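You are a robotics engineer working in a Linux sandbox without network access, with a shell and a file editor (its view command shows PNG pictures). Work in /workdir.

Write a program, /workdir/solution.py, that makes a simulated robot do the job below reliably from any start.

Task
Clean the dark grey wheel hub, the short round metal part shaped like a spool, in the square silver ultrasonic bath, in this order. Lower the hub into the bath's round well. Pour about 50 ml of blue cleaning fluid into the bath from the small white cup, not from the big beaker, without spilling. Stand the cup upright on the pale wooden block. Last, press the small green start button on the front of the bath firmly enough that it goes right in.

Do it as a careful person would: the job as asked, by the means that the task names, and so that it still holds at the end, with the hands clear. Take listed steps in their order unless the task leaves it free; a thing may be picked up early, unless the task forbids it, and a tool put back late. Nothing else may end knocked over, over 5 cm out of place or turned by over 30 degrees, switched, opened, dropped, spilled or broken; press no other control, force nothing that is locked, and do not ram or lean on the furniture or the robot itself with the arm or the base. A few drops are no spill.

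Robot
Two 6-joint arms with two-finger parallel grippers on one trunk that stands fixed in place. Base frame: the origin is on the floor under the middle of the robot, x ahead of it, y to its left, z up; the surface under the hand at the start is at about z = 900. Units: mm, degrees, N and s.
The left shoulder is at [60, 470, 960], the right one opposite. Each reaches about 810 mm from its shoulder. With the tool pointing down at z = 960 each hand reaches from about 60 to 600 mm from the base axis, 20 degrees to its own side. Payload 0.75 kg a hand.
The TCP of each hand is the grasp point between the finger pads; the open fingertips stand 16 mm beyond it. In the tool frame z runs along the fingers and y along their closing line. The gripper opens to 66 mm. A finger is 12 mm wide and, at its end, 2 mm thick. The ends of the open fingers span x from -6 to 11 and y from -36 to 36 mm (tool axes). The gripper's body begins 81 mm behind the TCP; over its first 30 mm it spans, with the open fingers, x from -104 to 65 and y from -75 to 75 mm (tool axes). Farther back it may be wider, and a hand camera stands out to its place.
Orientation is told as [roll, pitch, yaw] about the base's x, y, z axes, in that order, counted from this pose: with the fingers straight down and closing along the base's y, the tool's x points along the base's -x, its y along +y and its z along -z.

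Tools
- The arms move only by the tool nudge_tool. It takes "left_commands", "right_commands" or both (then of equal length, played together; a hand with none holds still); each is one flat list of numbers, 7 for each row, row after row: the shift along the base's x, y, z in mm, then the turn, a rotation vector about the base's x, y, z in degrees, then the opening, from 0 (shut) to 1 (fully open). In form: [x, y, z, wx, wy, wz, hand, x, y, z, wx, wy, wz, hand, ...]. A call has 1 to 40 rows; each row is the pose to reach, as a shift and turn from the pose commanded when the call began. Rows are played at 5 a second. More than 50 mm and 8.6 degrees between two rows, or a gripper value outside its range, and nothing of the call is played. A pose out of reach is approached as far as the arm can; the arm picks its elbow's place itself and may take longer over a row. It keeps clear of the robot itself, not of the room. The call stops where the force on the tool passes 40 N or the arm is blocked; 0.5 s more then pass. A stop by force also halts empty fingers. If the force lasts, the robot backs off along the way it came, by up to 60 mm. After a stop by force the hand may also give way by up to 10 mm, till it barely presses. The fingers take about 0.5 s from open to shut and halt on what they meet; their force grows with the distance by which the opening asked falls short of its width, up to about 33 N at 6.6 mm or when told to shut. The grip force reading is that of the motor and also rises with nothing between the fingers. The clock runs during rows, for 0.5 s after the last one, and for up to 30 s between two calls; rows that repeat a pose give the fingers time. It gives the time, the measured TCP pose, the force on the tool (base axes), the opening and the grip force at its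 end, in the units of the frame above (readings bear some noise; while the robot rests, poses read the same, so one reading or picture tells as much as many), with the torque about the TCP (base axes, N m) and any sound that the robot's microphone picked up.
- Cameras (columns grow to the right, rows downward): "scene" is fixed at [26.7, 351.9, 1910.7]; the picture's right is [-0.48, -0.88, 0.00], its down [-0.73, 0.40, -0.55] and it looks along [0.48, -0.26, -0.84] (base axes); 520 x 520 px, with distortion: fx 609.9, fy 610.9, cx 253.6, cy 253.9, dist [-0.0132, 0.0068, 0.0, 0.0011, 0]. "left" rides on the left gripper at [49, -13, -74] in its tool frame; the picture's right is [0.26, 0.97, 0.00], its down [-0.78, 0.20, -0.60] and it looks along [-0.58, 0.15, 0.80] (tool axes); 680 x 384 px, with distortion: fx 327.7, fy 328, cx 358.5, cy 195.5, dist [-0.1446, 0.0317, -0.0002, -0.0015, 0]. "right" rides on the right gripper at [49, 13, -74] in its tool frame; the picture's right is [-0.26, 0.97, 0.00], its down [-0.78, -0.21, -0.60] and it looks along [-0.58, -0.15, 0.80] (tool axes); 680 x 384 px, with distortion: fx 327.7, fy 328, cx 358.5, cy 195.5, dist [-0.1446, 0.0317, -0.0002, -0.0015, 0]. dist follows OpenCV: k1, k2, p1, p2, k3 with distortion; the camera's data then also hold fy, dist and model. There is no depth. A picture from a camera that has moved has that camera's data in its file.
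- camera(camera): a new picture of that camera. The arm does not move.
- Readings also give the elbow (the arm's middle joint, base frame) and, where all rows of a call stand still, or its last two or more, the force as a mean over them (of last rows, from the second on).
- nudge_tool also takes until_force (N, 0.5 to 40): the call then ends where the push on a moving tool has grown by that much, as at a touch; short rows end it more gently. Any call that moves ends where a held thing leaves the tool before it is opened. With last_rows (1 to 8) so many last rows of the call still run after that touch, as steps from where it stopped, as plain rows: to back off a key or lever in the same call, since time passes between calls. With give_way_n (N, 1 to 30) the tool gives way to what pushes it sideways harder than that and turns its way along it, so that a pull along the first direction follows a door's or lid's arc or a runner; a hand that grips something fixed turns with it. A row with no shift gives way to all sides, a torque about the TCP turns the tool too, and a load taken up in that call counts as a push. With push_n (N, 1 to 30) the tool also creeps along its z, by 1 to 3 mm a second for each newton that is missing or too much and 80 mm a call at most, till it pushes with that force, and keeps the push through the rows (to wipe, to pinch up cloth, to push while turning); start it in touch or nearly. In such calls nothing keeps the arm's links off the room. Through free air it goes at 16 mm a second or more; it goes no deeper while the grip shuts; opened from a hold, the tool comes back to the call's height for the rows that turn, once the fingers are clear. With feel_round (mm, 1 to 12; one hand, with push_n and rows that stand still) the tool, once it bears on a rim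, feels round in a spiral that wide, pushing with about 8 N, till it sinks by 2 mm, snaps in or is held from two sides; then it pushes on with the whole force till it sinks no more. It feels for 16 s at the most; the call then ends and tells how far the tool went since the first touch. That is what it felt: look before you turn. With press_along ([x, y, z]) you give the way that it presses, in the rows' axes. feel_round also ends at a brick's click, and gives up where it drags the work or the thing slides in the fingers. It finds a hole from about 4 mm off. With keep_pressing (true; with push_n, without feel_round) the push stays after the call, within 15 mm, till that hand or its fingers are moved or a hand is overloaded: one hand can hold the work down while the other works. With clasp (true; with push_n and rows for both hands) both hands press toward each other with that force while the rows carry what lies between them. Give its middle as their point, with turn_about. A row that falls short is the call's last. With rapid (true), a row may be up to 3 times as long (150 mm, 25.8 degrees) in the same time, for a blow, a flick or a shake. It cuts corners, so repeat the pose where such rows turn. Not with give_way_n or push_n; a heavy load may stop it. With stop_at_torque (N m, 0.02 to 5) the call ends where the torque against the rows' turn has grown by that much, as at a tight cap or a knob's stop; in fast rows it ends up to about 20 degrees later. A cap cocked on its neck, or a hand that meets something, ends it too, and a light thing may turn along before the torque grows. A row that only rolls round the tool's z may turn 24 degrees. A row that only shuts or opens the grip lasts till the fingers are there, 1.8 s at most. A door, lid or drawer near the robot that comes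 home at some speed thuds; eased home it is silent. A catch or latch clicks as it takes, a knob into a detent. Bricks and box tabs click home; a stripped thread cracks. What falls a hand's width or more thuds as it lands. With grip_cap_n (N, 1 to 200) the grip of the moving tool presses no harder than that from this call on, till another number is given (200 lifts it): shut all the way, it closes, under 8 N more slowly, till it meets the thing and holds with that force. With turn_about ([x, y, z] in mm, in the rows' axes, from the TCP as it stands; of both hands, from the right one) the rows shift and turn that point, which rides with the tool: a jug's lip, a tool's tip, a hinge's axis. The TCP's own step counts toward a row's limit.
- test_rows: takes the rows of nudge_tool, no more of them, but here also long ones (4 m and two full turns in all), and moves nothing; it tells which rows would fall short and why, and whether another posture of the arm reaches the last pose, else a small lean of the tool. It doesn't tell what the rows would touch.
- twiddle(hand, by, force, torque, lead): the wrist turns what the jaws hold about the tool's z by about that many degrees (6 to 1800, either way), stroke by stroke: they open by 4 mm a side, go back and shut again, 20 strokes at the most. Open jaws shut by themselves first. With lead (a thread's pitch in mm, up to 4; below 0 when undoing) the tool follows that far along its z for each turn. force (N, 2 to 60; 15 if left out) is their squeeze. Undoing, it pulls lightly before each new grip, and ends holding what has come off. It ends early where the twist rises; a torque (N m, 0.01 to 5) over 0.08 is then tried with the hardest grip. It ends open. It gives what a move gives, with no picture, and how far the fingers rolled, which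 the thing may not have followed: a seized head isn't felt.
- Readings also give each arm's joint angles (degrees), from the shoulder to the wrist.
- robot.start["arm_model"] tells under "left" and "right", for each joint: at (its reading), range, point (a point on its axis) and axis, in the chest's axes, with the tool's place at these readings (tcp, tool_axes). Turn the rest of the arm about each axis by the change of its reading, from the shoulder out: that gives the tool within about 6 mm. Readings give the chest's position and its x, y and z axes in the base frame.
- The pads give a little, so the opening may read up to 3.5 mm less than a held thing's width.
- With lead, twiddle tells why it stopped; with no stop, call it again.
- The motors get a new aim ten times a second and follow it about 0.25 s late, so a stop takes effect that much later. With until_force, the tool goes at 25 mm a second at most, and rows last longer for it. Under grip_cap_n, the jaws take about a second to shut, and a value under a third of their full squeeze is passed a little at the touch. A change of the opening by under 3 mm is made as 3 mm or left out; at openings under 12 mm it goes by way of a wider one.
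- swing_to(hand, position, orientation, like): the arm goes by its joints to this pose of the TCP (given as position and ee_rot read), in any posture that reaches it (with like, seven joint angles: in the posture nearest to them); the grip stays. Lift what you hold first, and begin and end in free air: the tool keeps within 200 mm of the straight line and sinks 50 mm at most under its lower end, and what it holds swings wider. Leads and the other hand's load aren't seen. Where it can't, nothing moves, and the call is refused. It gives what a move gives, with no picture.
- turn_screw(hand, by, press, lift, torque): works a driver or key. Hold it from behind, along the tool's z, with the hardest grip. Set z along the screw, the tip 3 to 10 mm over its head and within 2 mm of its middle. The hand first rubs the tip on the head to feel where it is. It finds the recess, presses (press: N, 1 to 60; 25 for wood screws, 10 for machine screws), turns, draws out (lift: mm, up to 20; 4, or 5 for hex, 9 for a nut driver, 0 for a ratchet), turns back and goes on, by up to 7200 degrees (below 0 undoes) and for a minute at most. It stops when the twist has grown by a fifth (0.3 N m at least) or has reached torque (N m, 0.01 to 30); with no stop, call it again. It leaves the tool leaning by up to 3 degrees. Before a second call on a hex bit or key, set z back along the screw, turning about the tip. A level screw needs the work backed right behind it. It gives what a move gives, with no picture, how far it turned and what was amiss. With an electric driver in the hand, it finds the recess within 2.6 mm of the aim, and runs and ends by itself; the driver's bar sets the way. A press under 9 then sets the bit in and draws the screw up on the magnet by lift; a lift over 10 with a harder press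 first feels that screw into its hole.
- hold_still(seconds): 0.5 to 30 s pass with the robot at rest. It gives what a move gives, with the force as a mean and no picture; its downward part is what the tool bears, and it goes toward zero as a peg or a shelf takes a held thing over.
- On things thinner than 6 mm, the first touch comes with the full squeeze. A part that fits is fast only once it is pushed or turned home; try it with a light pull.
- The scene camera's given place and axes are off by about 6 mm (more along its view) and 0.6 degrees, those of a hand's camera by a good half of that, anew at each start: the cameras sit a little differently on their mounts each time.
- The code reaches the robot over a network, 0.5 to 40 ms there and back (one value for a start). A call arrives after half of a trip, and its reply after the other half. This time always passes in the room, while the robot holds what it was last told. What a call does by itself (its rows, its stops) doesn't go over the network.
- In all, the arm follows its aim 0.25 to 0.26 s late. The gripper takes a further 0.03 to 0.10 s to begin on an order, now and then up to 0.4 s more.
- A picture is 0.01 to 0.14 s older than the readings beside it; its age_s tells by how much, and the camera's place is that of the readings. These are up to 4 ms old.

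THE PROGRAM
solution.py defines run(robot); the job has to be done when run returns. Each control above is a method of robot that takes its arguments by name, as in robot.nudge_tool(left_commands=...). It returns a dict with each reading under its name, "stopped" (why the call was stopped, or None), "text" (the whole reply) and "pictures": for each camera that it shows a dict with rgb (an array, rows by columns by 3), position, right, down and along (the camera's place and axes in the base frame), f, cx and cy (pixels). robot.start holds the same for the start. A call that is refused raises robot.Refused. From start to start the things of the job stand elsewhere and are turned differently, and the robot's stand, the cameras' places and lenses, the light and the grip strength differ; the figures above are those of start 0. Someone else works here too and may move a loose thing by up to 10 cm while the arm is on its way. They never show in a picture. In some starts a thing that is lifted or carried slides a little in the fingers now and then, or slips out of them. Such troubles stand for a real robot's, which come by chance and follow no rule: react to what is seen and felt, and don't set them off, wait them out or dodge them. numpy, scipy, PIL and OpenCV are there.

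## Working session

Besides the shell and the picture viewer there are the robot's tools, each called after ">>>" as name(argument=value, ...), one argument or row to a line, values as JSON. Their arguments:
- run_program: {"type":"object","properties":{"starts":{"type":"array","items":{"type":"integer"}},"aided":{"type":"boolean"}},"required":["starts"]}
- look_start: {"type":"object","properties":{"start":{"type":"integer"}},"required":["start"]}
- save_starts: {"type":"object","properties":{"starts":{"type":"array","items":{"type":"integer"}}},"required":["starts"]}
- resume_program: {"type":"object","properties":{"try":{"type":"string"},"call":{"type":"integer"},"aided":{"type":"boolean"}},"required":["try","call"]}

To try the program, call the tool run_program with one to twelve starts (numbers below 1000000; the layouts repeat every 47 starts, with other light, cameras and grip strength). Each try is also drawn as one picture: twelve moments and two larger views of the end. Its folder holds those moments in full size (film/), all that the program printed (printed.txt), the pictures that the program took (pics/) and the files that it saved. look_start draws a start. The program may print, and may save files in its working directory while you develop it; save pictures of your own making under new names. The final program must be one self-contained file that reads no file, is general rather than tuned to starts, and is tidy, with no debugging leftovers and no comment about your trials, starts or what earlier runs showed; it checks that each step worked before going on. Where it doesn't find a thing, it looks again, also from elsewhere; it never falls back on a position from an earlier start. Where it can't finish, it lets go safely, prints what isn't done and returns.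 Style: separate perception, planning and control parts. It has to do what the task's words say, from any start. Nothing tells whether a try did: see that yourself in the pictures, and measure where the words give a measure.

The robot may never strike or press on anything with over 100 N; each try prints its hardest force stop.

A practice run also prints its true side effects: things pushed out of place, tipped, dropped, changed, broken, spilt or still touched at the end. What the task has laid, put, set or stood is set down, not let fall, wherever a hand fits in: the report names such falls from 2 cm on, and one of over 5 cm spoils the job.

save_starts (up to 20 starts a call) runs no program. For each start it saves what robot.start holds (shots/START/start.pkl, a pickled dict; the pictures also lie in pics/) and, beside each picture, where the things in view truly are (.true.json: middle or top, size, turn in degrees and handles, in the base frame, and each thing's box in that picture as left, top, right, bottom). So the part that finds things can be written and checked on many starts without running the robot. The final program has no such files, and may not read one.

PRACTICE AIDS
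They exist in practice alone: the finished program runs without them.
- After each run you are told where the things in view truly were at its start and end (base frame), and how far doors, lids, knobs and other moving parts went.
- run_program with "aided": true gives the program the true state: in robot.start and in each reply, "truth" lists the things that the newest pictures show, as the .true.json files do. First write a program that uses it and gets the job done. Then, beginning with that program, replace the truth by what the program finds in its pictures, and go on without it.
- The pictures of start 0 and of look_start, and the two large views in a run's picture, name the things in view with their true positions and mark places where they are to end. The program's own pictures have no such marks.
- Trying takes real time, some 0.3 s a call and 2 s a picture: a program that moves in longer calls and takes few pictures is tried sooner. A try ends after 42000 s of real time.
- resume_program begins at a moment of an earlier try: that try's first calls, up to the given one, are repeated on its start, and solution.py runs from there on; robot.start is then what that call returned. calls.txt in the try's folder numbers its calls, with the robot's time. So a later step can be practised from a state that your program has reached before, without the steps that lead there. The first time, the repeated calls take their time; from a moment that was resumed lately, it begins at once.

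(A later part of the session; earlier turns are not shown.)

```bash
cd /workdir && wc -l src/*.py && cat src/a_head.py src/c_plan.py
```

```text
  116 src/a_head.py
  484 src/b_percep.py
  545 src/c_plan.py
  228 src/d_control.py
  496 src/e_job.py
 1869 total
"""Cleans the wheel hub in the ultrasonic bath.

The hub is lowered into the well, 50 ml are poured in from the cup, the cup is
stood on the wooden block and the start button is pressed.

Parts: geometry, perception (outline models fitted to pictures), planning
(kinematics, clearance, choice of hand poses), control (arm motion, the steps).
Units are mm, degrees, N, s and ml; everything is in the robot's base frame.
"""
import itertools
import math
from dataclasses import dataclass, replace

import cv2
import numpy as np
from scipy.ndimage import map_coordinates
from scipy.spatial.transform import Rotation

# ----------------------------------------------------------------------------
# Geometry
# ----------------------------------------------------------------------------

BENCH_Z = 900.0
UP = np.array([0.0, 0.0, 1.0])
TOOL_DOWN = np.diag([-1.0, 1.0, -1.0])

HUB_RADIUS, HUB_SHOULDER_Z, HUB_TOP_Z, BEARING_RADIUS = 34.0, 45.0, 55.0, 16.0
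CUP_FOOT_RADIUS, CUP_RIM_RADIUS, CUP_HEIGHT = 28.2, 34.0, 70.0
CUP_WALL, CUP_FLOOR = 1.5, 2.0
BEAKER_FOOT_RADIUS, BEAKER_RIM_RADIUS, BEAKER_HEIGHT = 43.0, 48.0, 130.0
BLOCK_HALF, BLOCK_HEIGHT = np.array([70.0, 45.0]), 34.0
BATH_HALF, BATH_TOP_Z, BATH_HEIGHT, PANEL_X = 100.0, 138.3, 142.0, -105.0
WELL_RADIUS, WELL_FLOOR_RADIUS, WELL_FLOOR_Z = 87.7, 82.0, 74.3
BUTTON, BUTTON_RADIUS = np.array([-113.0, -65.0, 35.0]), 9.8
DISPLAY_Y, DISPLAY_Z = (-4.4, 65.8), (22.5, 50.7)


def turn(vector):
    """The rotation matrix of a rotation vector in degrees."""
    return Rotation.from_rotvec(np.asarray(vector, float), degrees=True).as_matrix()


def turn_vector(matrix):
    return Rotation.from_matrix(matrix).as_rotvec(degrees=True)


def about_y(angle):
    c, s = math.cos(math.radians(angle)), math.sin(math.radians(angle))
    return np.array([[c, 0.0, s], [0.0, 1.0, 0.0], [-s, 0.0, c]])


def about_z(angle):
    c, s = math.cos(math.radians(angle)), math.sin(math.radians(angle))
    return np.array([[c, -s, 0.0], [s, c, 0.0], [0.0, 0.0, 1.0]])


def bearing_of(vector):
    """The angle of a vector's horizontal part against the base's x."""
    return math.degrees(math.atan2(vector[1], vector[0]))


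def length(vector):
    return float(np.linalg.norm(vector))


def unit(vectors):
    vectors = np.asarray(vectors, float)
    return vectors / np.maximum(np.linalg.norm(vectors, axis=-1, keepdims=True), 1e-9)


def turn_between(start, end):
    """The least rotation that takes one direction to another."""
    axis = np.cross(start, end)
    return turn(unit(axis) * math.degrees(math.atan2(length(axis), np.dot(start, end))))


@dataclass(frozen=True, eq=False)
class Pose:
    at: np.ndarray
    axes: np.ndarray

    def __matmul__(self, other):
        return Pose(self.place(other.at), self.axes @ other.axes)

    def inverse(self):
        return Pose(-self.axes.T @ self.at, self.axes.T)

    def place(self, points):
        """Points of this pose's own frame in the outer frame."""
        return np.asarray(points, float) @ self.axes.T + self.at

    def local(self, points):
        return (np.asarray(points, float) - self.at) @ self.axes

    def shifted(self, shift):
        return Pose(self.at + shift, self.axes)

    def nudged(self, six, pivot):
        """Shifted by six[:3] and turned by six[3:] about a point of its own frame."""
        axes = turn(six[3:]) @ self.axes
        return Pose(self.place(pivot) + six[:3] - axes @ pivot, axes)

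    def upright(self, pivot=(0.0, 0.0, 0.0)):
        """The same pose with its lean taken out, about a point of its own frame."""
        axes = turn_between(self.axes[:, 2], UP) @ self.axes
        return Pose(self.place(pivot) - axes @ pivot, axes)

    @property
    def lean(self):
        return math.degrees(math.acos(np.clip(self.axes[2, 2], -1, 1)))


def standing(x, y, z=BENCH_Z, yaw=0.0):
    return Pose(np.array([x, y, z], float), about_z(yaw))


# ----------------------------------------------------------------------------
# Planning: the arm's kinematics
# ----------------------------------------------------------------------------

JOINTS = [0, 1, 3, 4, 5, 6]  # the six of the seven told joints that move
LEAST_BEND, EASY_BEND = 7.0, 50.0  # of the elbow
TRAVEL_SLACK = 100.0


def aim(heading, tilt, rolled=False):
    """Tool axes that point outward by tilt from straight down; rolled puts the camera on top."""
    return about_z(heading) @ about_y(-tilt) @ TOOL_DOWN @ about_z(180.0 * rolled)


def resampled(path, marks, wanted):
    return np.stack([np.interp(wanted, marks, angles) for angles in np.transpose(path)], 1)


class Kinematics:
    """A waist, two links in a vertical plane and a three-axis wrist that stays bent one way."""

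    def __init__(self, start, side):
        model = start["arm_model"][side]
        shoulder, elbow, wrist = (np.array(model["point"][k], float) for k in (1, 3, 5))
        self.shoulder = np.array(start["chest position"], float) + shoulder
        self.upper, self.fore = length(elbow - shoulder), length(wrist - elbow)
        self.hand = length(np.array(model["tcp"]) - wrist)
        sense = float(np.sign(model["axis"][0][2]))
        self.senses = np.array([sense, 1, 1, sense, 1, sense])
        outward = (elbow - shoulder) @ about_z(sense * model["at"][0])[:, 0]
        self.crank = math.degrees(math.atan2(outward, elbow[2] - shoulder[2])) - model["at"][1]
        self.limits = np.array(model["range"], float)[JOINTS]
        self.limits[2, 0], self.limits[4, 0] = self.crank, 0.0

    def read(self, angles):
        return np.array(angles, float)[JOINTS] * self.senses

    def elbow(self, q):
        return self.shoulder + (about_z(q[0]) @ about_y(q[1] + self.crank))[:, 2] * self.upper

    def forward(self, q):
        forearm = about_z(q[0]) @ about_y(q[1] + q[2])
        axes = forearm @ about_z(q[3]) @ about_y(q[4]) @ about_z(q[5])
        return Pose(self.elbow(q) + forearm[:, 2] * self.fore + axes[:, 2] * self.hand, axes)

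    def inverse(self, pose):
        """The joint angles for a tool pose; a pose too far off gives the stretched arm."""
        wrist = pose.at - pose.axes[:, 2] * self.hand - self.shoulder
        cosine = (wrist @ wrist - self.upper ** 2 - self.fore ** 2) / (2 * self.upper * self.fore)
        bend = max(math.acos(np.clip(cosine, -1, 1)), math.radians(LEAST_BEND))
        rise = (math.atan2(length(wrist[:2]), wrist[2])
                - math.atan2(self.fore * math.sin(bend), self.upper + self.fore * math.cos(bend)))
        return self.pointing([bearing_of(wrist), math.degrees(rise) - self.crank, math.degrees(bend) + self.crank], pose.axes)

    def pointing(self, q, axes):
        """The joint angles that keep waist, shoulder and elbow of q and give the tool these axes."""
        rest = (about_z(q[0]) @ about_y(q[1] + q[2])).T @ axes
        return np.r_[q[:3], bearing_of(rest[:, 2]), math.degrees(math.acos(np.clip(rest[2, 2], -1, 1))),
                     bearing_of([-rest[2, 0], rest[2, 1]])]

    def with_elbow(self, q, elbow):
        """The joint angles with another elbow that, near full reach, give almost the same tool pose."""
        return self.pointing([q[0], q[1] - (elbow - q[2]) / 2, elbow], self.forward(q).axes)

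    def bend(self, pose):
        return self.inverse(pose)[2] - self.crank

    def spare(self, pose):
        """By how many degrees the joints stay off their ends, the stretched arm and the straight wrist."""
        q = self.inverse(pose)
        return float(min((q - self.limits[:, 0] - [6, 4, 11, 7, 14, 7]).min(), (self.limits[:, 1] - 7 - q).min()))

    def heading(self, point):
        return bearing_of(point - self.shoulder)

    def distance(self, point):
        return length((point - self.shoulder)[:2])

    def outward(self, point):
        return about_z(self.heading(point))[:, 0]

    def swung(self, pose, angle):
        return standing(*self.shoulder, angle) @ pose.shifted(-self.shoulder)

    def strides(self, path):
        """How far the tool shifts and turns from each row of joint angles to the next."""
        poses = [self.forward(q) for q in path]
        return np.transpose([(length(b.at - a.at), length(turn_vector(b.axes @ a.axes.T))) for a, b in zip(poses, poses[1:])])

    def way(self, q, end):
        """Joint angles along an even way round the shoulder, from q to a tool pose."""
        start, last = self.forward(q), self.inverse(end)
        shares = np.linspace(0, 1, 3 + int(np.abs(last - q).max() / 2))[1:]
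        swing, roll = self.heading(end.at) - self.heading(start.at), last[5] - q[5]
        end = self.swung(Pose(end.at, end.axes @ about_z(-roll)), -swing)
        six = np.r_[end.at - start.at, turn_vector(end.axes @ start.axes.T)]
        way = np.array([self.inverse(self.swung(start.nudged(share * six, np.zeros(3)), share * swing)) for share in shares])
        way[:, 5] = q[5] + (way[:, 5] - q[5] + 180) % 360 - 180 + shares * roll
        return list(way)

    def arches(self, path, slack):
        """Legs that keep above a path, by at most slack mm, with shoulder and elbow rising and then sinking together."""
        shares = np.linspace(0, 1, 7)
        for apex in (0.0, 1.0, 0.5) if slack < TRAVEL_SLACK else (0.5, 0.0, 1.0):
            even = resampled(path, np.linspace(0, 1, len(path)), np.r_[apex * shares, apex + (1 - apex) * shares[1:]])
            top, halves = even[:, 1:3].min(0), (even[:7, 1:3], even[:5:-1, 1:3])
            rising, sinking = (np.minimum(np.minimum.accumulate(half), half[0] + shares[:, None] * (top - half[0])) for half in halves)
            arch = np.vstack([rising, sinking[-2::-1]])
            if (np.radians(even[:, 1:3] - arch) @ [self.upper + self.fore, self.fore]).max() <= slack:
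                arch = np.array([self.pointing(np.r_[q[0], angles], self.forward(q).axes) for q, angles in zip(even, arch)])
                arch[:, 5] = even[:, 5] + (arch[:, 5] - even[:, 5] + 180) % 360 - 180
                return [arch[:7], arch[6:]]
        even = resampled(path, np.linspace(0, 1, len(path)), np.linspace(0, 1, 13))
        return self.arches(even[:7], slack) + self.arches(even[6:], slack)

    def legs(self, path, slack, least_bend):
        """Splits a path so that near full reach shoulder and elbow never turn against each other.

        If they do, their friction reads as a force large enough to stop the arm.
        """
        steps, legs, end = np.diff(path, axis=0), [path[:1]], 0
        for stretched, run in itertools.groupby(np.minimum(path[1:, 2], path[:-1, 2]) < least_bend + self.crank):
            start, end = end, end + len(list(run))
            opposed = start + np.flatnonzero(stretched * steps[start:end, 1] * steps[start:end, 2] < 0)
            parts = [path[start:end + 1]]
            if len(opposed):
                parts = self.arches(path[opposed[0]:opposed[-1] + 2], slack)
                parts[0] = np.vstack([path[start:opposed[0]], parts[0]])
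                parts[-1] = np.vstack([parts[-1], path[opposed[-1] + 2:end + 1]])
            legs[-1:] = [np.vstack([legs[-1], parts[0][1:]]), *parts[1:]]
        return [leg for leg in legs if np.ptp(leg, axis=0).max() > 0.15] or [path]

    def pitched(self, pose, pivot, angle):
        return pose.nudged(np.r_[0, 0, 0, np.cross(self.outward(pivot), UP) * angle], pose.local(pivot))

    def leaned(self, pose, pivot, most):
        """The pose, pitched up about a point by the least angle that brings it in reach; None if none does."""
        tipped = (self.pitched(pose, pivot, angle) for angle in range(most + 1))
        return next((pose for pose in tipped if self.spare(pose) > 0), None)

    def raised(self, pose, pivot, rise):
        """The pose with a point of it so much higher; near full reach it pitches up, so that the elbow keeps its bend."""
        bend, pose, angle = min(self.bend(pose), EASY_BEND), pose.shifted(rise * UP), 0.0
        for step in 20.0 / 2 ** np.arange(10) if self.bend(pose) < bend else ():
            angle += step * (self.bend(self.pitched(pose, pivot + rise * UP, angle + step)) < bend)
        return self.pitched(pose, pivot + rise * UP, angle)


class Calibration:
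    """How far the joints truly stand from their readings, learnt from what is seen to be level."""
    DOUBT = np.array([0.2, 0.7, 1.0, 2.0, 2.5, 2.5])

    def __init__(self, kinematics):
        self.kinematics, self.offsets, self.covariance = kinematics, np.zeros(6), np.diag(self.DOUBT ** 2)
        self.last = np.zeros(6)

    def learn(self, q, seen, height, noise):
        """A Kalman step for a level thing at a known height; seen is its pose in the tool's frame."""
        def faults(offsets):
            pose = self.kinematics.forward(q + offsets) @ seen
            return np.r_[np.degrees(pose.axes[:2, 2]), pose.at[2] - height]

        self.covariance += np.diag(self.DOUBT ** 2) * 0.2 * min(np.abs(q - self.last).sum() / 150, 1.0)
        slopes = np.stack([(faults(self.offsets + 0.1 * step) - faults(self.offsets)) / 0.1 for step in np.eye(6)], 1)
        fault, expected = faults(self.offsets), slopes @ self.covariance @ slopes.T + np.diag(noise) ** 2
        surprise = fault @ np.linalg.solve(expected, fault)
        gain = self.covariance @ slopes.T @ np.linalg.inv(expected) * min(1.0, 12.0 / max(surprise, 1e-6))
        self.offsets = self.offsets - gain @ fault
        self.covariance -= gain @ slopes @ self.covariance
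        self.last = q


# ----------------------------------------------------------------------------
# Planning: clearance
# ----------------------------------------------------------------------------

def lattice(xs, ys, zs):
    return np.array([(x, y, z) for x in xs for y in ys for z in zs], float)


CABINET_EDGE = np.array([680.0, 1280.0])  # x and z of the lower front edge of the cabinets over the bench
HAND_BODY = np.vstack([
    lattice((-32, 26), np.linspace(-75, 75, 7), (-78, -120)),  # the fingers' rail
    lattice((-26, 26), (-35, 0, 35), (-150, -185, -220)),  # the wrist
    lattice((50,), (-22, 0, 22), (-62, -82)), lattice((66,), (-22, 0, 22), (-71,)),  # the camera
    [(x, y, z) for x, z in ((-107, -113), (-98, -87), (-80, -78), (-90, -122), (-72, -130)) for y in (-22, 22)]])  # the bracket
HUB_BODY = np.vstack([ring(HUB_RADIUS, z, 0, 16)[:, :3] for z in (0.0, 42.0)])
CUP_BODY = np.vstack([ring(CUP_FOOT_RADIUS, 0.0, 0, 16)[:, :3], ring(CUP_RIM_RADIUS, CUP_HEIGHT, 0, 16)[:, :3]])


def hand_points(tool, opening):
    blade = np.vstack([FINGER_BLADE, (FINGER_BLADE[[0, 1]] + FINGER_BLADE[[6, 5]]) / 2, FINGER_ROOT])
    return tool.place(np.vstack([HAND_BODY, finger_points(blade, 1, opening), finger_points(blade, -1, opening)]))


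def arm_points(kinematics, tool, opening):
    wrist, elbow = tool.at - tool.axes[:, 2] * kinematics.hand, kinematics.elbow(kinematics.inverse(tool))
    forearm = wrist + np.linspace(0, 0.7, 5)[:, None] * (elbow - wrist) - 35 * UP
< truncated lines 322-379 >
...FF_MIDDLE = 1105.0, 1135.0, 620.0, 37.0
ROLLED_SWINGS = (20, 12, 28, 36, 45, 55)  # heading against the arm's plane; without it the last joint is at its end


def hub_grip(heading, tilt):
    """The tool in the hub's frame: the fingertips' low corners beside the bearing, on the shoulder."""
    axes = aim(heading, tilt)
    return Pose(about_z(heading) @ [-1.5, 0, HUB_SHOULDER_Z] - axes @ [FINGER_TIP_X[1], 0, FINGER_TIP_Z], axes)


def pinched_height(grip):
    """How many mm of the hub's bearing lie between the fingers' faces."""
    heights = np.linspace(HUB_SHOULDER_Z, HUB_TOP_Z, 41)
    x, _, z = grip.local(np.outer(heights, UP)).T
    behind = FINGER_TIP_Z - z
    between = (behind > 0) & (x > FINGER_TIP_X[0] - 0.34 * behind) & (x < FINGER_TIP_X[1] + 0.25 * behind)
    return float(between.mean() * np.ptp(heights))


def cup_grip(heading):
    """The tool in the cup's frame: the fingers round its narrow foot, the camera over its mouth."""
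    axes = aim(heading, CUP_GRIP_TILT, rolled=True)
    return Pose(about_z(heading) @ [2.0, 0, 13.0] - axes @ [FINGER_TIP_X[0], 0, FINGER_TIP_Z], axes)


def on(thing, grip):
    """A grip that is given along the base's axes, set on a thing as it was seen."""
    return Pose(thing.at, turn_between(UP, thing.axes[:, 2])) @ grip


def backed(pose, back, up=0.0):
    return pose.shifted(-back * pose.axes[:, 2] + up * UP)


def withdrawn(kinematics, tool):
    """Back and up from what the open fingers stand round; the hand pitches down so that the elbow keeps its bend."""
    ahead, wrist = unit(tool.axes[:, 2] * [1, 1, 0]), -kinematics.hand * UP
    reach = tool.place(wrist) - kinematics.shoulder
    back = np.clip(80 * reach[2] / max(reach @ ahead, 150.0), 0, 50) + 5
    return tool.nudged(np.r_[80 * UP - back * ahead, 15 * np.cross(UP, ahead)], wrist)


def route(kinematics, start, end, height):
    """Tool poses from one place to another that pass at this height, and short of the bench's back."""
    if length((end.at - start.at)[:2]) < 30 and abs(kinematics.inverse(end)[5] - kinematics.inverse(start)[5]) < 45:
        return [end]
    crossing = abs(kinematics.heading(end.at) - kinematics.heading(start.at)) > 12

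    def raised(pose, least_bend):
        pose = pose.shifted(UP * max(height - pose.at[2], 0.0))
        for _ in range(30):
            if kinematics.bend(pose) < least_bend or crossing and kinematics.distance(pose.at) > CROSSING_REACH:
                pose = pose.shifted(-8 * kinematics.outward(pose.at))
        return pose

    bends = [min(kinematics.bend(pose), EASY_BEND) - 1 for pose in (start, end)]
    return [raised(start, bends[0]), raised(end, bends[1]), end]


def plan_view(kinematics, mount, things, point, distance, tilts, side=0):
    """A clear pose from which the hand's camera sees a point over the fingertips; rolled if a side is given."""
    options = []
    for rank, tilt in enumerate(tilts):
        for farther in (0, 40, -40, 80, -80):
            for swing in (20, 30, 45) if side else (0,):
                axes = aim(kinematics.heading(point) + side * swing, tilt, rolled=side != 0)
                pose = Pose(point - axes @ mount.place(np.array([0, -0.15, 1]) * (distance + farther)), axes)
                if clearance(hand_points(pose, FULL_OPENING), things) > 30 and pose.at[2] > BENCH_Z + 60:
                    value = merit(kinematics, [pose], FULL_OPENING, things)
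                    options.append((value and value - rank - 0.05 * abs(farther) - 0.02 * swing, pose))
    return best_of(options)


def plan_hub_grip(kinematics, things, tilt):
    hub, options = things[HUB].upright(), []
    for swing in range(-45, 46, 15):
        heading = kinematics.heading(hub.at) + swing
        grip = on(hub, hub_grip(heading, tilt))
        value = merit(kinematics, [grip, backed(grip, 50, 10)], FULL_OPENING, things, [HUB])
        options.append((value and value - 0.05 * abs(swing), heading))
    return best_of(options)


def plan_cup_grip(kinematics, things, sides=(1, -1)):
    """The heading of the grip and to which side of the arm's plane it swings."""
    cup, options = things[CUP].upright(), []
    for side in sides:
        for rank, swing in enumerate(ROLLED_SWINGS):
            heading = kinematics.heading(cup.at) + side * swing
            grip = on(cup, cup_grip(heading))
            value = merit(kinematics, [grip, backed(grip, 60), backed(grip, 0, 75)], FULL_OPENING, things, [CUP])
            options.append((value and value - 0.3 * rank - (side != sides[0]), (heading, side)))
    return best_of(options)


def turned_to(tool, heading):
    """A tool pose in a round thing's frame, turned about that thing's axis to this heading."""
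    return standing(0, 0, 0, heading - bearing_of(tool.axes[:, 2])) @ tool


def plan_well(kinematics, bath, grip, side):
    """The merit and the tool poses of the best way down into the well, to its side away from the pour."""
    bath, options = bath.upright(), []
    for aside in (85, 70, 55, 40, 25):
        for swing in (0, -12, 12):
            spot = bath.at - HUB_OFF_MIDDLE * about_z(kinematics.heading(bath.at) + side * aside)[:, 0]
            tool = turned_to(grip, kinematics.heading(spot) + swing)
            pivot = spot + (WELL_FLOOR_Z + 25) * UP
            down = kinematics.leaned(tool.shifted(spot + WELL_FLOOR_Z * UP), pivot, 10)
            if down:
                lean = (down @ grip.inverse()).lean
                down = down.shifted(UP * HUB_RADIUS * math.sin(math.radians(lean)))
                way = [ducked(kinematics, kinematics.raised(down, pivot, rise), pivot + rise * UP, above)
                       for rise, above in ((100, 60), (70, 10), (45, 10), (20, 10))] + [down]
                room = min(clearance(hand_points(pose, HUB_OPENING), {BATH: bath}) for pose in way)
                value = (min(room, 18.0) - 0.7 * lean - 0.03 * abs(swing) + 0.15 * aside
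                         - 0.4 * max((way[0] @ grip.inverse()).lean - 14, 0))
                if min(kinematics.spare(pose) for pose in way) > -2:
                    options.append((value, (value, way)))
    return best_of(options) or (None, None)


def plan_low_carry(kinematics, things, tool, grip):
    """Tool poses that take the lifted hub toward the bath, low over the bench and wide of everything.

    From their end the way up to the well does not pass over the cup.  There are none if no such way is clear.
    """
    def room(pose):
        return clearance(np.vstack([hand_points(pose, HUB_OPENING), (pose @ grip.inverse()).place(HUB_BODY)]), things)

    bath, least, options = things[BATH].upright(), min(room(tool) - 3, 28.0), []
    for x, y, swing in lattice(range(-180, -360, -35), range(-150, 151, 25), (0, 20, 40)):
        spot = np.r_[bath.place([x, y, 0])[:2], (tool @ grip.inverse()).at[2]]
        end = turned_to(grip, kinematics.heading(spot) + swing).shifted(spot)
        if room(end) < 28 or kinematics.spare(end) < 0:
            continue
        off_cup = gaps(CUP, things[CUP], np.linspace(spot, bath.at + 30 * UP, 12)).min()
        value = min(off_cup, 80) - 0.4 * math.hypot(x, y) - 0.2 * swing
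        corner = kinematics.swung(tool, 0.8 * (kinematics.heading(end.at) - kinematics.heading(tool.at)))
        options += [(value + min(room(end), 45), [end]), (value + min(room(end), room(corner), 45) - 5, [corner, end])]
    for _, poses in sorted(options, key=lambda option: -option[0]):
        way = [q for a, b in zip([tool] + poses, poses) for q in kinematics.way(kinematics.inverse(a), b)]
        if all(room(kinematics.forward(q)) > least for q in way):
            return poses
    return []


def plan_hub_tilt(kinematics, bath, side):
    """How far the hand has to tilt on the hub so that it reaches into the well."""
    return best_of([(plan_well(kinematics, bath, hub_grip(0, tilt), side)[0], tilt) for tilt in (25, 30, 35, 40)])


@dataclass(frozen=True, eq=False)
class Pour:
    """Tips the held cup, sideways and forward, by rolling the last joint alone."""
    level: Pose  # the tool before it rolls
    grip: Pose
    side: int

    def rolled(self, roll):
        return Pose(self.level.at, self.level.axes @ about_z(-self.side * roll))

    def tool(self, tilt):
        rolls = np.arange(0.0, 171.0, 5.0)
        leans = np.maximum.accumulate([(self.rolled(roll) @ self.grip.inverse()).lean for roll in rolls])
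        return self.rolled(np.interp(tilt, leans, rolls))

    def shifted(self, shift):
        return replace(self, level=self.level.shifted(shift))


def stream(cup):
    """Where the fluid may fall from a tilted cup: off its foot, off its lip and thrown past the lip."""
    way = unit(cup.axes[:, 2] * [1, 1, 0])
    down = unit(cup.axes[:, 2] * cup.axes[2, 2] - UP)
    lip = cup.place(UP * CUP_HEIGHT) + CUP_RIM_RADIUS * down
    return np.array([cup.at + CUP_FOOT_RADIUS * down, lip, lip + 25 * way])[:, :2]


def plan_pour(kinematics, things, grip, side, tilts):
    """The lowest pour over these tilts whose stream stays well inside the rim and misses the hub."""
    bath, hub, options = things[BATH].upright(), things[HUB].upright(), []
    for swing, pitch in lattice((0, -10, -20), (40, 45, 50, 55, 60), (0,))[:, :2]:
        heading = kinematics.heading(bath.at) + side * swing
        middle = Pour(Pose(bath.at + (BATH_HEIGHT + 24) * UP, aim(heading, pitch, rolled=True)), grip, side)
        tools = [middle.tool(tilt) for tilt in tilts]
        cups = [tool @ grip.inverse() for tool in tools]
        if cups[-1].lean < tilts[-1] - 1:
            continue
        hand = np.vstack([hand_points(tool, 2 * CUP_FOOT_RADIUS) for tool in tools])
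        body, falls = np.vstack([cup.place(CUP_BODY) for cup in cups]), np.array([stream(cup) for cup in cups[1:]])
        for shift in lattice(range(-48, 49, 8), range(-56, 57, 8), (0,)) @ about_z(heading).T:
            inside = WELL_RADIUS - np.linalg.norm(falls + (shift - bath.at)[:2], axis=2).max()
            if inside < 15:
                continue
            off_hub = np.linalg.norm(falls[:, 1:] + (shift - hub.at)[:2], axis=2).min() - HUB_RADIUS
            for rise in range(0, 60, 4):
                moved = shift + rise * UP
                if min(gaps(BATH, bath, hand + moved).min() - 4, gaps(BATH, bath, body + moved).min(),
                       (body + moved)[:, 2].min() - hub.at[2] - HUB_TOP_Z) > 11:
                    break
            spare = min(kinematics.spare(tool.shifted(moved)) for tool in tools)
            if spare > 0:
                value = min(inside, 35) + 0.7 * min(off_hub, 25) - 0.3 * rise - 0.2 * pitch + 0.2 * min(spare, 15)
                options.append((value, middle.shifted(moved)))
    return best_of(options)


def before_pour(kinematics, pour):
    """The tool with the cup upright over the well."""
    at = pour.level.at - 30 * kinematics.outward(pour.level.at)
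    at[2] = max(at[2] + 12, TRAVEL_Z - 10)
    pose = Pose(at, turned_to(pour.grip, kinematics.heading(at) + ROLLED_SWINGS[0] * pour.side).axes)
    return kinematics.leaned(pose, at, 20) or pose


def stand_poses(kinematics, grip, spot, heading):
    """The tool with the held cup over a spot and with the cup on it; None if that is out of reach."""
    down = kinematics.leaned(turned_to(grip, heading).shifted(spot), spot, 14)
    if not down:
        return None
    down = down.shifted(UP * CUP_FOOT_RADIUS * math.sin(math.radians((down @ grip.inverse()).lean)))
    return kinematics.raised(down, spot, 40), down


def plan_stand(kinematics, things, grip, side, spot):
    """The merit and the hand's heading for standing the cup on a spot."""
    options = []
    for rank, swing in enumerate(ROLLED_SWINGS):
        heading = kinematics.heading(spot) + side * swing
        poses = stand_poses(kinematics, grip, spot, heading)
        value = poses and merit(kinematics, [*poses, withdrawn(kinematics, poses[1])], FULL_OPENING, things, [CUP])
        if value is not None:
            options.append((value - 1.5 * (poses[1] @ grip.inverse()).lean - 0.3 * rank, heading))
    return max(options, default=(None, None))


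def press_pose(bath, axes, depth=0.0):
    """The tool with the shut fingertips' foremost corner on the middle of the button, or so much deeper."""
    return Pose(bath.place(BUTTON + [depth, 0, 0]) - axes @ [FINGER_TIP_X[0], 0, FINGER_TIP_Z], axes)


def before_button(bath, axes):
    return press_pose(bath, axes, -45.0).shifted(30 * UP)


def plan_press(kinematics, things):
    """The merit and the tool's axes for pressing the button."""
    bath, options = things[BATH].upright(), []
    for tilt, swing in itertools.product((56, 50), (0, -12, 12, -22, 22, -30, 30, -36, 36, -44, 44)):
        axes = aim(bearing_of(bath.axes[:, 0]) + swing, tilt)
        pressing, way = press_pose(bath, axes), [before_button(bath, axes).shifted(up * UP) for up in (0, 35, 70)]
        values = [merit(kinematics, way, FULL_OPENING, things), merit(kinematics, [pressing], 0.0, things, [BATH])]
        if None not in values and gaps(BATH, bath, pressing.place(HAND_BODY)).min() > 9:
            options.append((min(values) - 0.15 * abs(swing) + 0.3 * (tilt - 56), swing, axes))
    return max(options, key=lambda option: option[0], default=(None, None, None))[::2]


@dataclass(frozen=True, eq=False)
class Ending:
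    """Where on the block the cup is stood, in which heading of the hand, and the tool's axes at the button."""
    spot: np.ndarray
    heading: float
    press: np.ndarray


def plan_ending(kinematics, things, grip, side):
    """Picks among the spots that bear the cup's whole foot one that leaves room to press the button."""
    block, options = things[BLOCK].upright(BLOCK.pivot), []
    for x, y in ((0, 0), (-17, 0), (17, 0), (0, -8), (0, 8), (-32, -7), (-32, 7), (32, -7), (32, 7)):
        spot = block.place([x, y, BLOCK_HEIGHT])
        standing_value, heading = plan_stand(kinematics, things, grip, side, spot)
        if heading is not None:
            pressing_value, press = plan_press(kinematics, {**things, CUP: standing(*spot)})
            if press is not None:
                options.append((standing_value + pressing_value - 0.15 * abs(x) - 0.4 * abs(y), Ending(spot, heading, press)))
    return best_of(options)


def plan_watch(kinematics, view, mount, points):
    """A pose for the idle hand, out of the working arm's way, in which its camera sees most of these groups of points."""
    options = []
    for place, heading, pitch in itertools.product(([230, 40, 270], [330, 20, 300]), range(50, 101, 5), range(110, 141, 5)):
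        along = about_z(heading) @ about_y(pitch) @ UP
        right = unit(np.cross(UP, along))
        view.pose = Pose(kinematics.shoulder + place, np.c_[right, np.cross(along, right), along])
        tool = view.pose @ mount.inverse()
        shares = [view.shows(view.project(group)).mean() for group in points]
        options.append((min(shares) + sum(shares) if kinematics.spare(tool) > 0 else None, tool))
    return best_of(options)
```

```bash
cd /workdir && cat src/d_control.py
```

```text
# ----------------------------------------------------------------------------
# Control: the arm
# ----------------------------------------------------------------------------

ROW_SHIFT, ROW_JOINT_TURNS = 18.0, np.array([4.0, 3.0, 4.0, 6.0, 4.0, 9.0])  # for each row, at a pace of 1
PLAIN_ROW, MOST_ROW_TURN, ROWS_A_CALL = (49.0, 8.4), 23.0, 40
STRETCHED_PACE = 1.6
JOINT_FRICTION = np.array([0.12, 0.7, 0.5, 0.25, 0.22, 0.22])  # degrees by which a joint trails its command
MOST_SAG = np.array([1.0, 5.0, 4.0, 2.5, 3.0, 2.5])


class Setback(Exception):
    """A step has gone wrong; a new attempt may mend that."""


def friction_share(bend):
    """How large friction reads as a force at this bend of the elbow, against its peak at 20 degrees."""
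    ratio = math.sin(math.radians(bend / 2)) / math.sin(math.radians(10.0))
    return 2 * ratio / (1 + ratio ** 2)


def eased(count, depth):
    """Shares of a way for so many rows, slower at both ends."""
    shares = np.linspace(0, 1, 1 + count)
    return shares - depth * np.sin(2 * np.pi * shares) / (2 * np.pi)


class Motion:
    """Rows of joint commands to be played in one go; each leads the wanted angles by the joints' friction and sag."""

    def __init__(self, arm):
        self.arm, self.kinematics = arm, arm.kinematics
        self.q, self.lead, self.opening = arm.q, arm.command - arm.q, arm.opening
        self.senses, self.rows = np.zeros(6), []

    @property
    def offsets(self):
        return self.arm.calibration.offsets

    @property
    def tool(self):
        return self.kinematics.forward(self.q + self.offsets)

    def path(self, poses):
        path = [self.q + self.offsets]
        for pose in poses:
            path += self.kinematics.way(path[-1], pose)
        return np.array(path) - self.offsets

    def hold(self, rows):
        self.rows += [np.r_[self.q + self.lead, self.opening]] * rows
        return self

    def fingers(self, opening, rows=0):
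        self.opening = opening
        return self.hold(rows)

    def relax(self):
        """Takes back the lead, so that the joints press on nothing."""
        self.lead, self.senses = self.arm.sag, np.zeros(6)
        return self.hold(1)

    def step(self, before, q, least):
        arm, moving = self.arm, np.abs(q - before) > least
        self.q, self.senses = q, np.where(moving, np.sign(q - before), self.senses)
        self.lead = np.where(moving, arm.sag + self.senses * arm.friction, self.lead)
        if moving[1] != moving[2] and q[2] - self.kinematics.crank < arm.wary_bend:
            busy, idle = (1, 2) if moving[1] else (2, 1)
            self.lead[idle], self.senses[idle] = arm.sag[idle] + 0.3 * self.senses[busy] * arm.friction[idle], 0.0
        self.hold(1)

    def along(self, path, pace=1.0, slack=15.0):
        for number, leg in enumerate(self.kinematics.legs(path, slack, self.arm.wary_bend)):
            self.hold(2 if number else 0)
            shifts, turns = self.kinematics.strides(leg)
            rows = np.c_[shifts / ROW_SHIFT, np.abs(np.diff(leg, axis=0)) / ROW_JOINT_TURNS].max(1) + 1e-6
            stretched = np.minimum(leg[1:, 2], leg[:-1, 2]) - self.kinematics.crank < self.arm.wary_bend
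            marks = np.r_[0.0, np.cumsum(rows / np.where(stretched, min(pace, STRETCHED_PACE), pace))]
            for count in itertools.count(1 + int(max(marks[-1], turns.sum() / MOST_ROW_TURN))):
                angles = resampled(leg, marks, marks[-1] * eased(count, 0.4 if pace < 2 else 0.6))
                if self.kinematics.strides(angles)[1].max() < MOST_ROW_TURN:
                    break
            for before, q in zip(angles, angles[1:]):
                self.step(before, q, 0.05 / len(angles))
        return self

    def through(self, *poses, pace=1.0, slack=15.0):
        return self.along(self.path(poses), pace, slack)

    def roll(self, pose, rate):
        """Turns the last joint alone to where this pose has it, at so many degrees a second."""
        change = np.eye(6)[5] * (self.kinematics.inverse(pose) - self.offsets - self.q)
        angles = self.q + eased(1 + int(5 * length(change) / rate), 0.5)[:, None] * change
        for before, q in zip(angles, angles[1:]):
            self.step(before, q, 1e-6)
        return self


class Arm:
    """Brings one arm's joints to wanted readings, and learns their friction and sag as it goes."""

    def __init__(self, robot, side):
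        self.robot, self.side = robot, side
        self.kinematics = Kinematics(robot.start, side)
        self.calibration = Calibration(self.kinematics)
        self.take(robot.start)
        self.command, self.opening, self.home = self.q, FULL_OPENING, self.tool
        self.sag, self.friction, self.senses = np.zeros(6), JOINT_FRICTION.copy(), np.zeros(6)
        self.false_forces, self.sounds = [], []

    def take(self, reply):
        self.reply, self.width = reply, reply[self.side + "_width"]
        self.q = self.kinematics.read(reply[self.side + "_joint angles"])

    @property
    def tool(self):
        return self.kinematics.forward(self.q + self.calibration.offsets)

    @property
    def wary_bend(self):
        """The elbow's bend below which the joints' friction may read as a force that stops the arm."""
        peak = np.percentile(self.false_forces, 85) if len(self.false_forces) > 3 else 45.0
        return max((bend for bend in range(20, 70) if peak * friction_share(bend) > 35.0), default=0)

    def within_limits(self, commands):
        return np.clip(commands, self.kinematics.limits[:, 0] + 6, self.kinematics.limits[:, 1] - 6)

    def swing(self, command):
        """Goes to a joint command in a way that makes the commanded pose known exactly."""
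        self.command = self.within_limits(command)
        pose, like = self.kinematics.forward(self.command), np.zeros(7)
        like[JOINTS] = self.command * self.kinematics.senses
        angles = Rotation.from_matrix(pose.axes @ TOOL_DOWN).as_euler("xyz", degrees=True)
        try:
            self.take(self.robot.swing_to(hand=self.side, position=pose.at.tolist(), orientation=angles.tolist(),
                                          like=like.tolist()))
        except self.robot.Refused as refusal:
            self.command = self.q
            raise Setback("the arm cannot swing there: %s" % refusal)
        dev_move(self, [self.command])  # DEV

    def play(self, rows, **options):
        """Plays rows of joint commands and openings; tells whether all of them ran."""
        commands = self.within_limits(rows[:, :6])
        poses = [self.kinematics.forward(q) for q in [self.command, *commands]]
        if np.any(self.kinematics.strides([self.command, *commands]).max(1) > PLAIN_ROW):
            options["rapid"] = True
        flat = np.ravel([np.r_[pose.at - poses[0].at, turn_vector(pose.axes @ poses[0].axes.T), opening / FULL_OPENING]
                         for pose, opening in zip(poses[1:], rows[:, 6])])
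        try:
            self.take(self.robot.nudge_tool(**{self.side + "_commands": flat.tolist()}, **options))
        except self.robot.Refused as refusal:
            raise Setback("a move was refused: %s" % refusal)
        self.command, self.opening = commands[-1], rows[-1, 6]
        self.sounds.append(str(self.reply.get("heard")))
        dev_move(self, commands)  # DEV
        return not self.reply["stopped"] and not any("out of reach" in key for key in self.reply)

    def perform(self, motion, free=True, **options):
        """Plays a motion and tells whether it ran to its end; a slip or a real obstacle is a setback."""
        start, rows = self.q, np.array(motion.hold(1).rows)
        for part in np.array_split(rows, -(-len(rows) // ROWS_A_CALL)):
            if not self.play(part, **options):
                reason = self.reply["stopped"] or "a pose is out of reach"
                self.swing(self.q + self.sag)
                if "left the tool" in reason or self.reply["stopped"] or self.q[2] - self.kinematics.crank > 65:
                    raise Setback(reason)
                self.false_forces = [max(self.false_forces + [40.0]) + 4] * 20
                return False
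        if free:
            self.learn(motion, short=np.abs(self.q - start).max() < 6)
        return True

    def learn(self, motion, short):
        """What a joint trails by in free air is its sag plus its friction; a short move back tells the two apart.

        Near full reach the elbow comes to rest anywhere within some degrees, which tells nothing.
        """
        senses, bend = motion.senses, self.q[2] - self.kinematics.crank
        lead = self.command - (self.q if bend > EASY_BEND - 5 else self.kinematics.with_elbow(self.q, motion.q[2]))
        surplus = senses * (lead - self.sag) - self.friction
        friction = self.friction + 0.35 * surplus * (short & (senses * self.senses < 0))
        self.friction = np.clip(friction, 0.4 * JOINT_FRICTION, 2.0 * JOINT_FRICTION)
        self.sag = np.clip(np.where(senses != 0, lead - senses * self.friction, self.sag), -MOST_SAG, MOST_SAG)
        self.senses = np.where(senses != 0, senses, self.senses)
        if senses[1] * senses[2] < 0 and bend < 100:
            self.false_forces.append(length(self.reply[self.side + "_force"]) / friction_share(bend))

    def follow(self, path, pace=1.0, slack=15.0, free=True, after=None):
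        """Leads the joints along a path, at once after another motion if one is given; takes it up again after a stop."""
        for _ in range(4):
            if self.perform((after or Motion(self)).along(path, pace, slack), free):
                return
            nearest = np.abs(path - self.q)[:, :5].sum(1).argmin()
            path, after = np.vstack([self.q, path[min(nearest + 1, len(path) - 1):]]), None
        raise Setback("the arm is blocked")

    def move(self, *poses, within=None, pace=1.0, slack=15.0, free=True, after=None):
        """Moves the tool through poses and, if asked, homes in till it is within some mm of the last."""
        path = (after or Motion(self)).path(poses)
        self.follow(path, pace, slack, free, after)
        goal = self.kinematics.forward(path[-1] + self.calibration.offsets)
        dev_err(self, goal, 0)  # DEV
        for _ in range(6 if within else 0):
            tool = self.tool
            if max(length(goal.at - tool.at), 1.5 * length(turn_vector(goal.axes @ tool.axes.T))) < within:
                break
            self.follow(np.array([self.q, path[-1]]))
            dev_err(self, goal, _ + 1)  # DEV

    def travel(self, pose, height, within=None, pace=1.3):
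        """Moves the tool to a pose by way of a safe height."""
        self.move(*route(self.kinematics, self.tool, pose, height), within=within, pace=pace, slack=TRAVEL_SLACK)

    def lower(self, pose, pace=0.6):
        """Leads the tool below a pose till it stays behind; tells whether it is borne at about the pose's height."""
        above = np.inf
        for depth in (10.0, 18.0, 26.0):
            self.move(pose.shifted(-depth * UP), pace=pace, slack=25.0, free=False)
            before, above = above, self.tool.at[2] - pose.at[2]
            print("  lower", depth, (self.tool.at - pose.at).round(1), self.reply["t"])  # DEV
            if abs(above) < 4.0 or before - above < 2.5 or above + depth > 22.0:
                return above < 20.0
        return False

    def grip(self, force):
        """Shuts the fingers on a thing; a light grip takes longer."""
        self.perform(Motion(self).fingers(0.0, 3 if force > 30 else 7), grip_cap_n=force)
```

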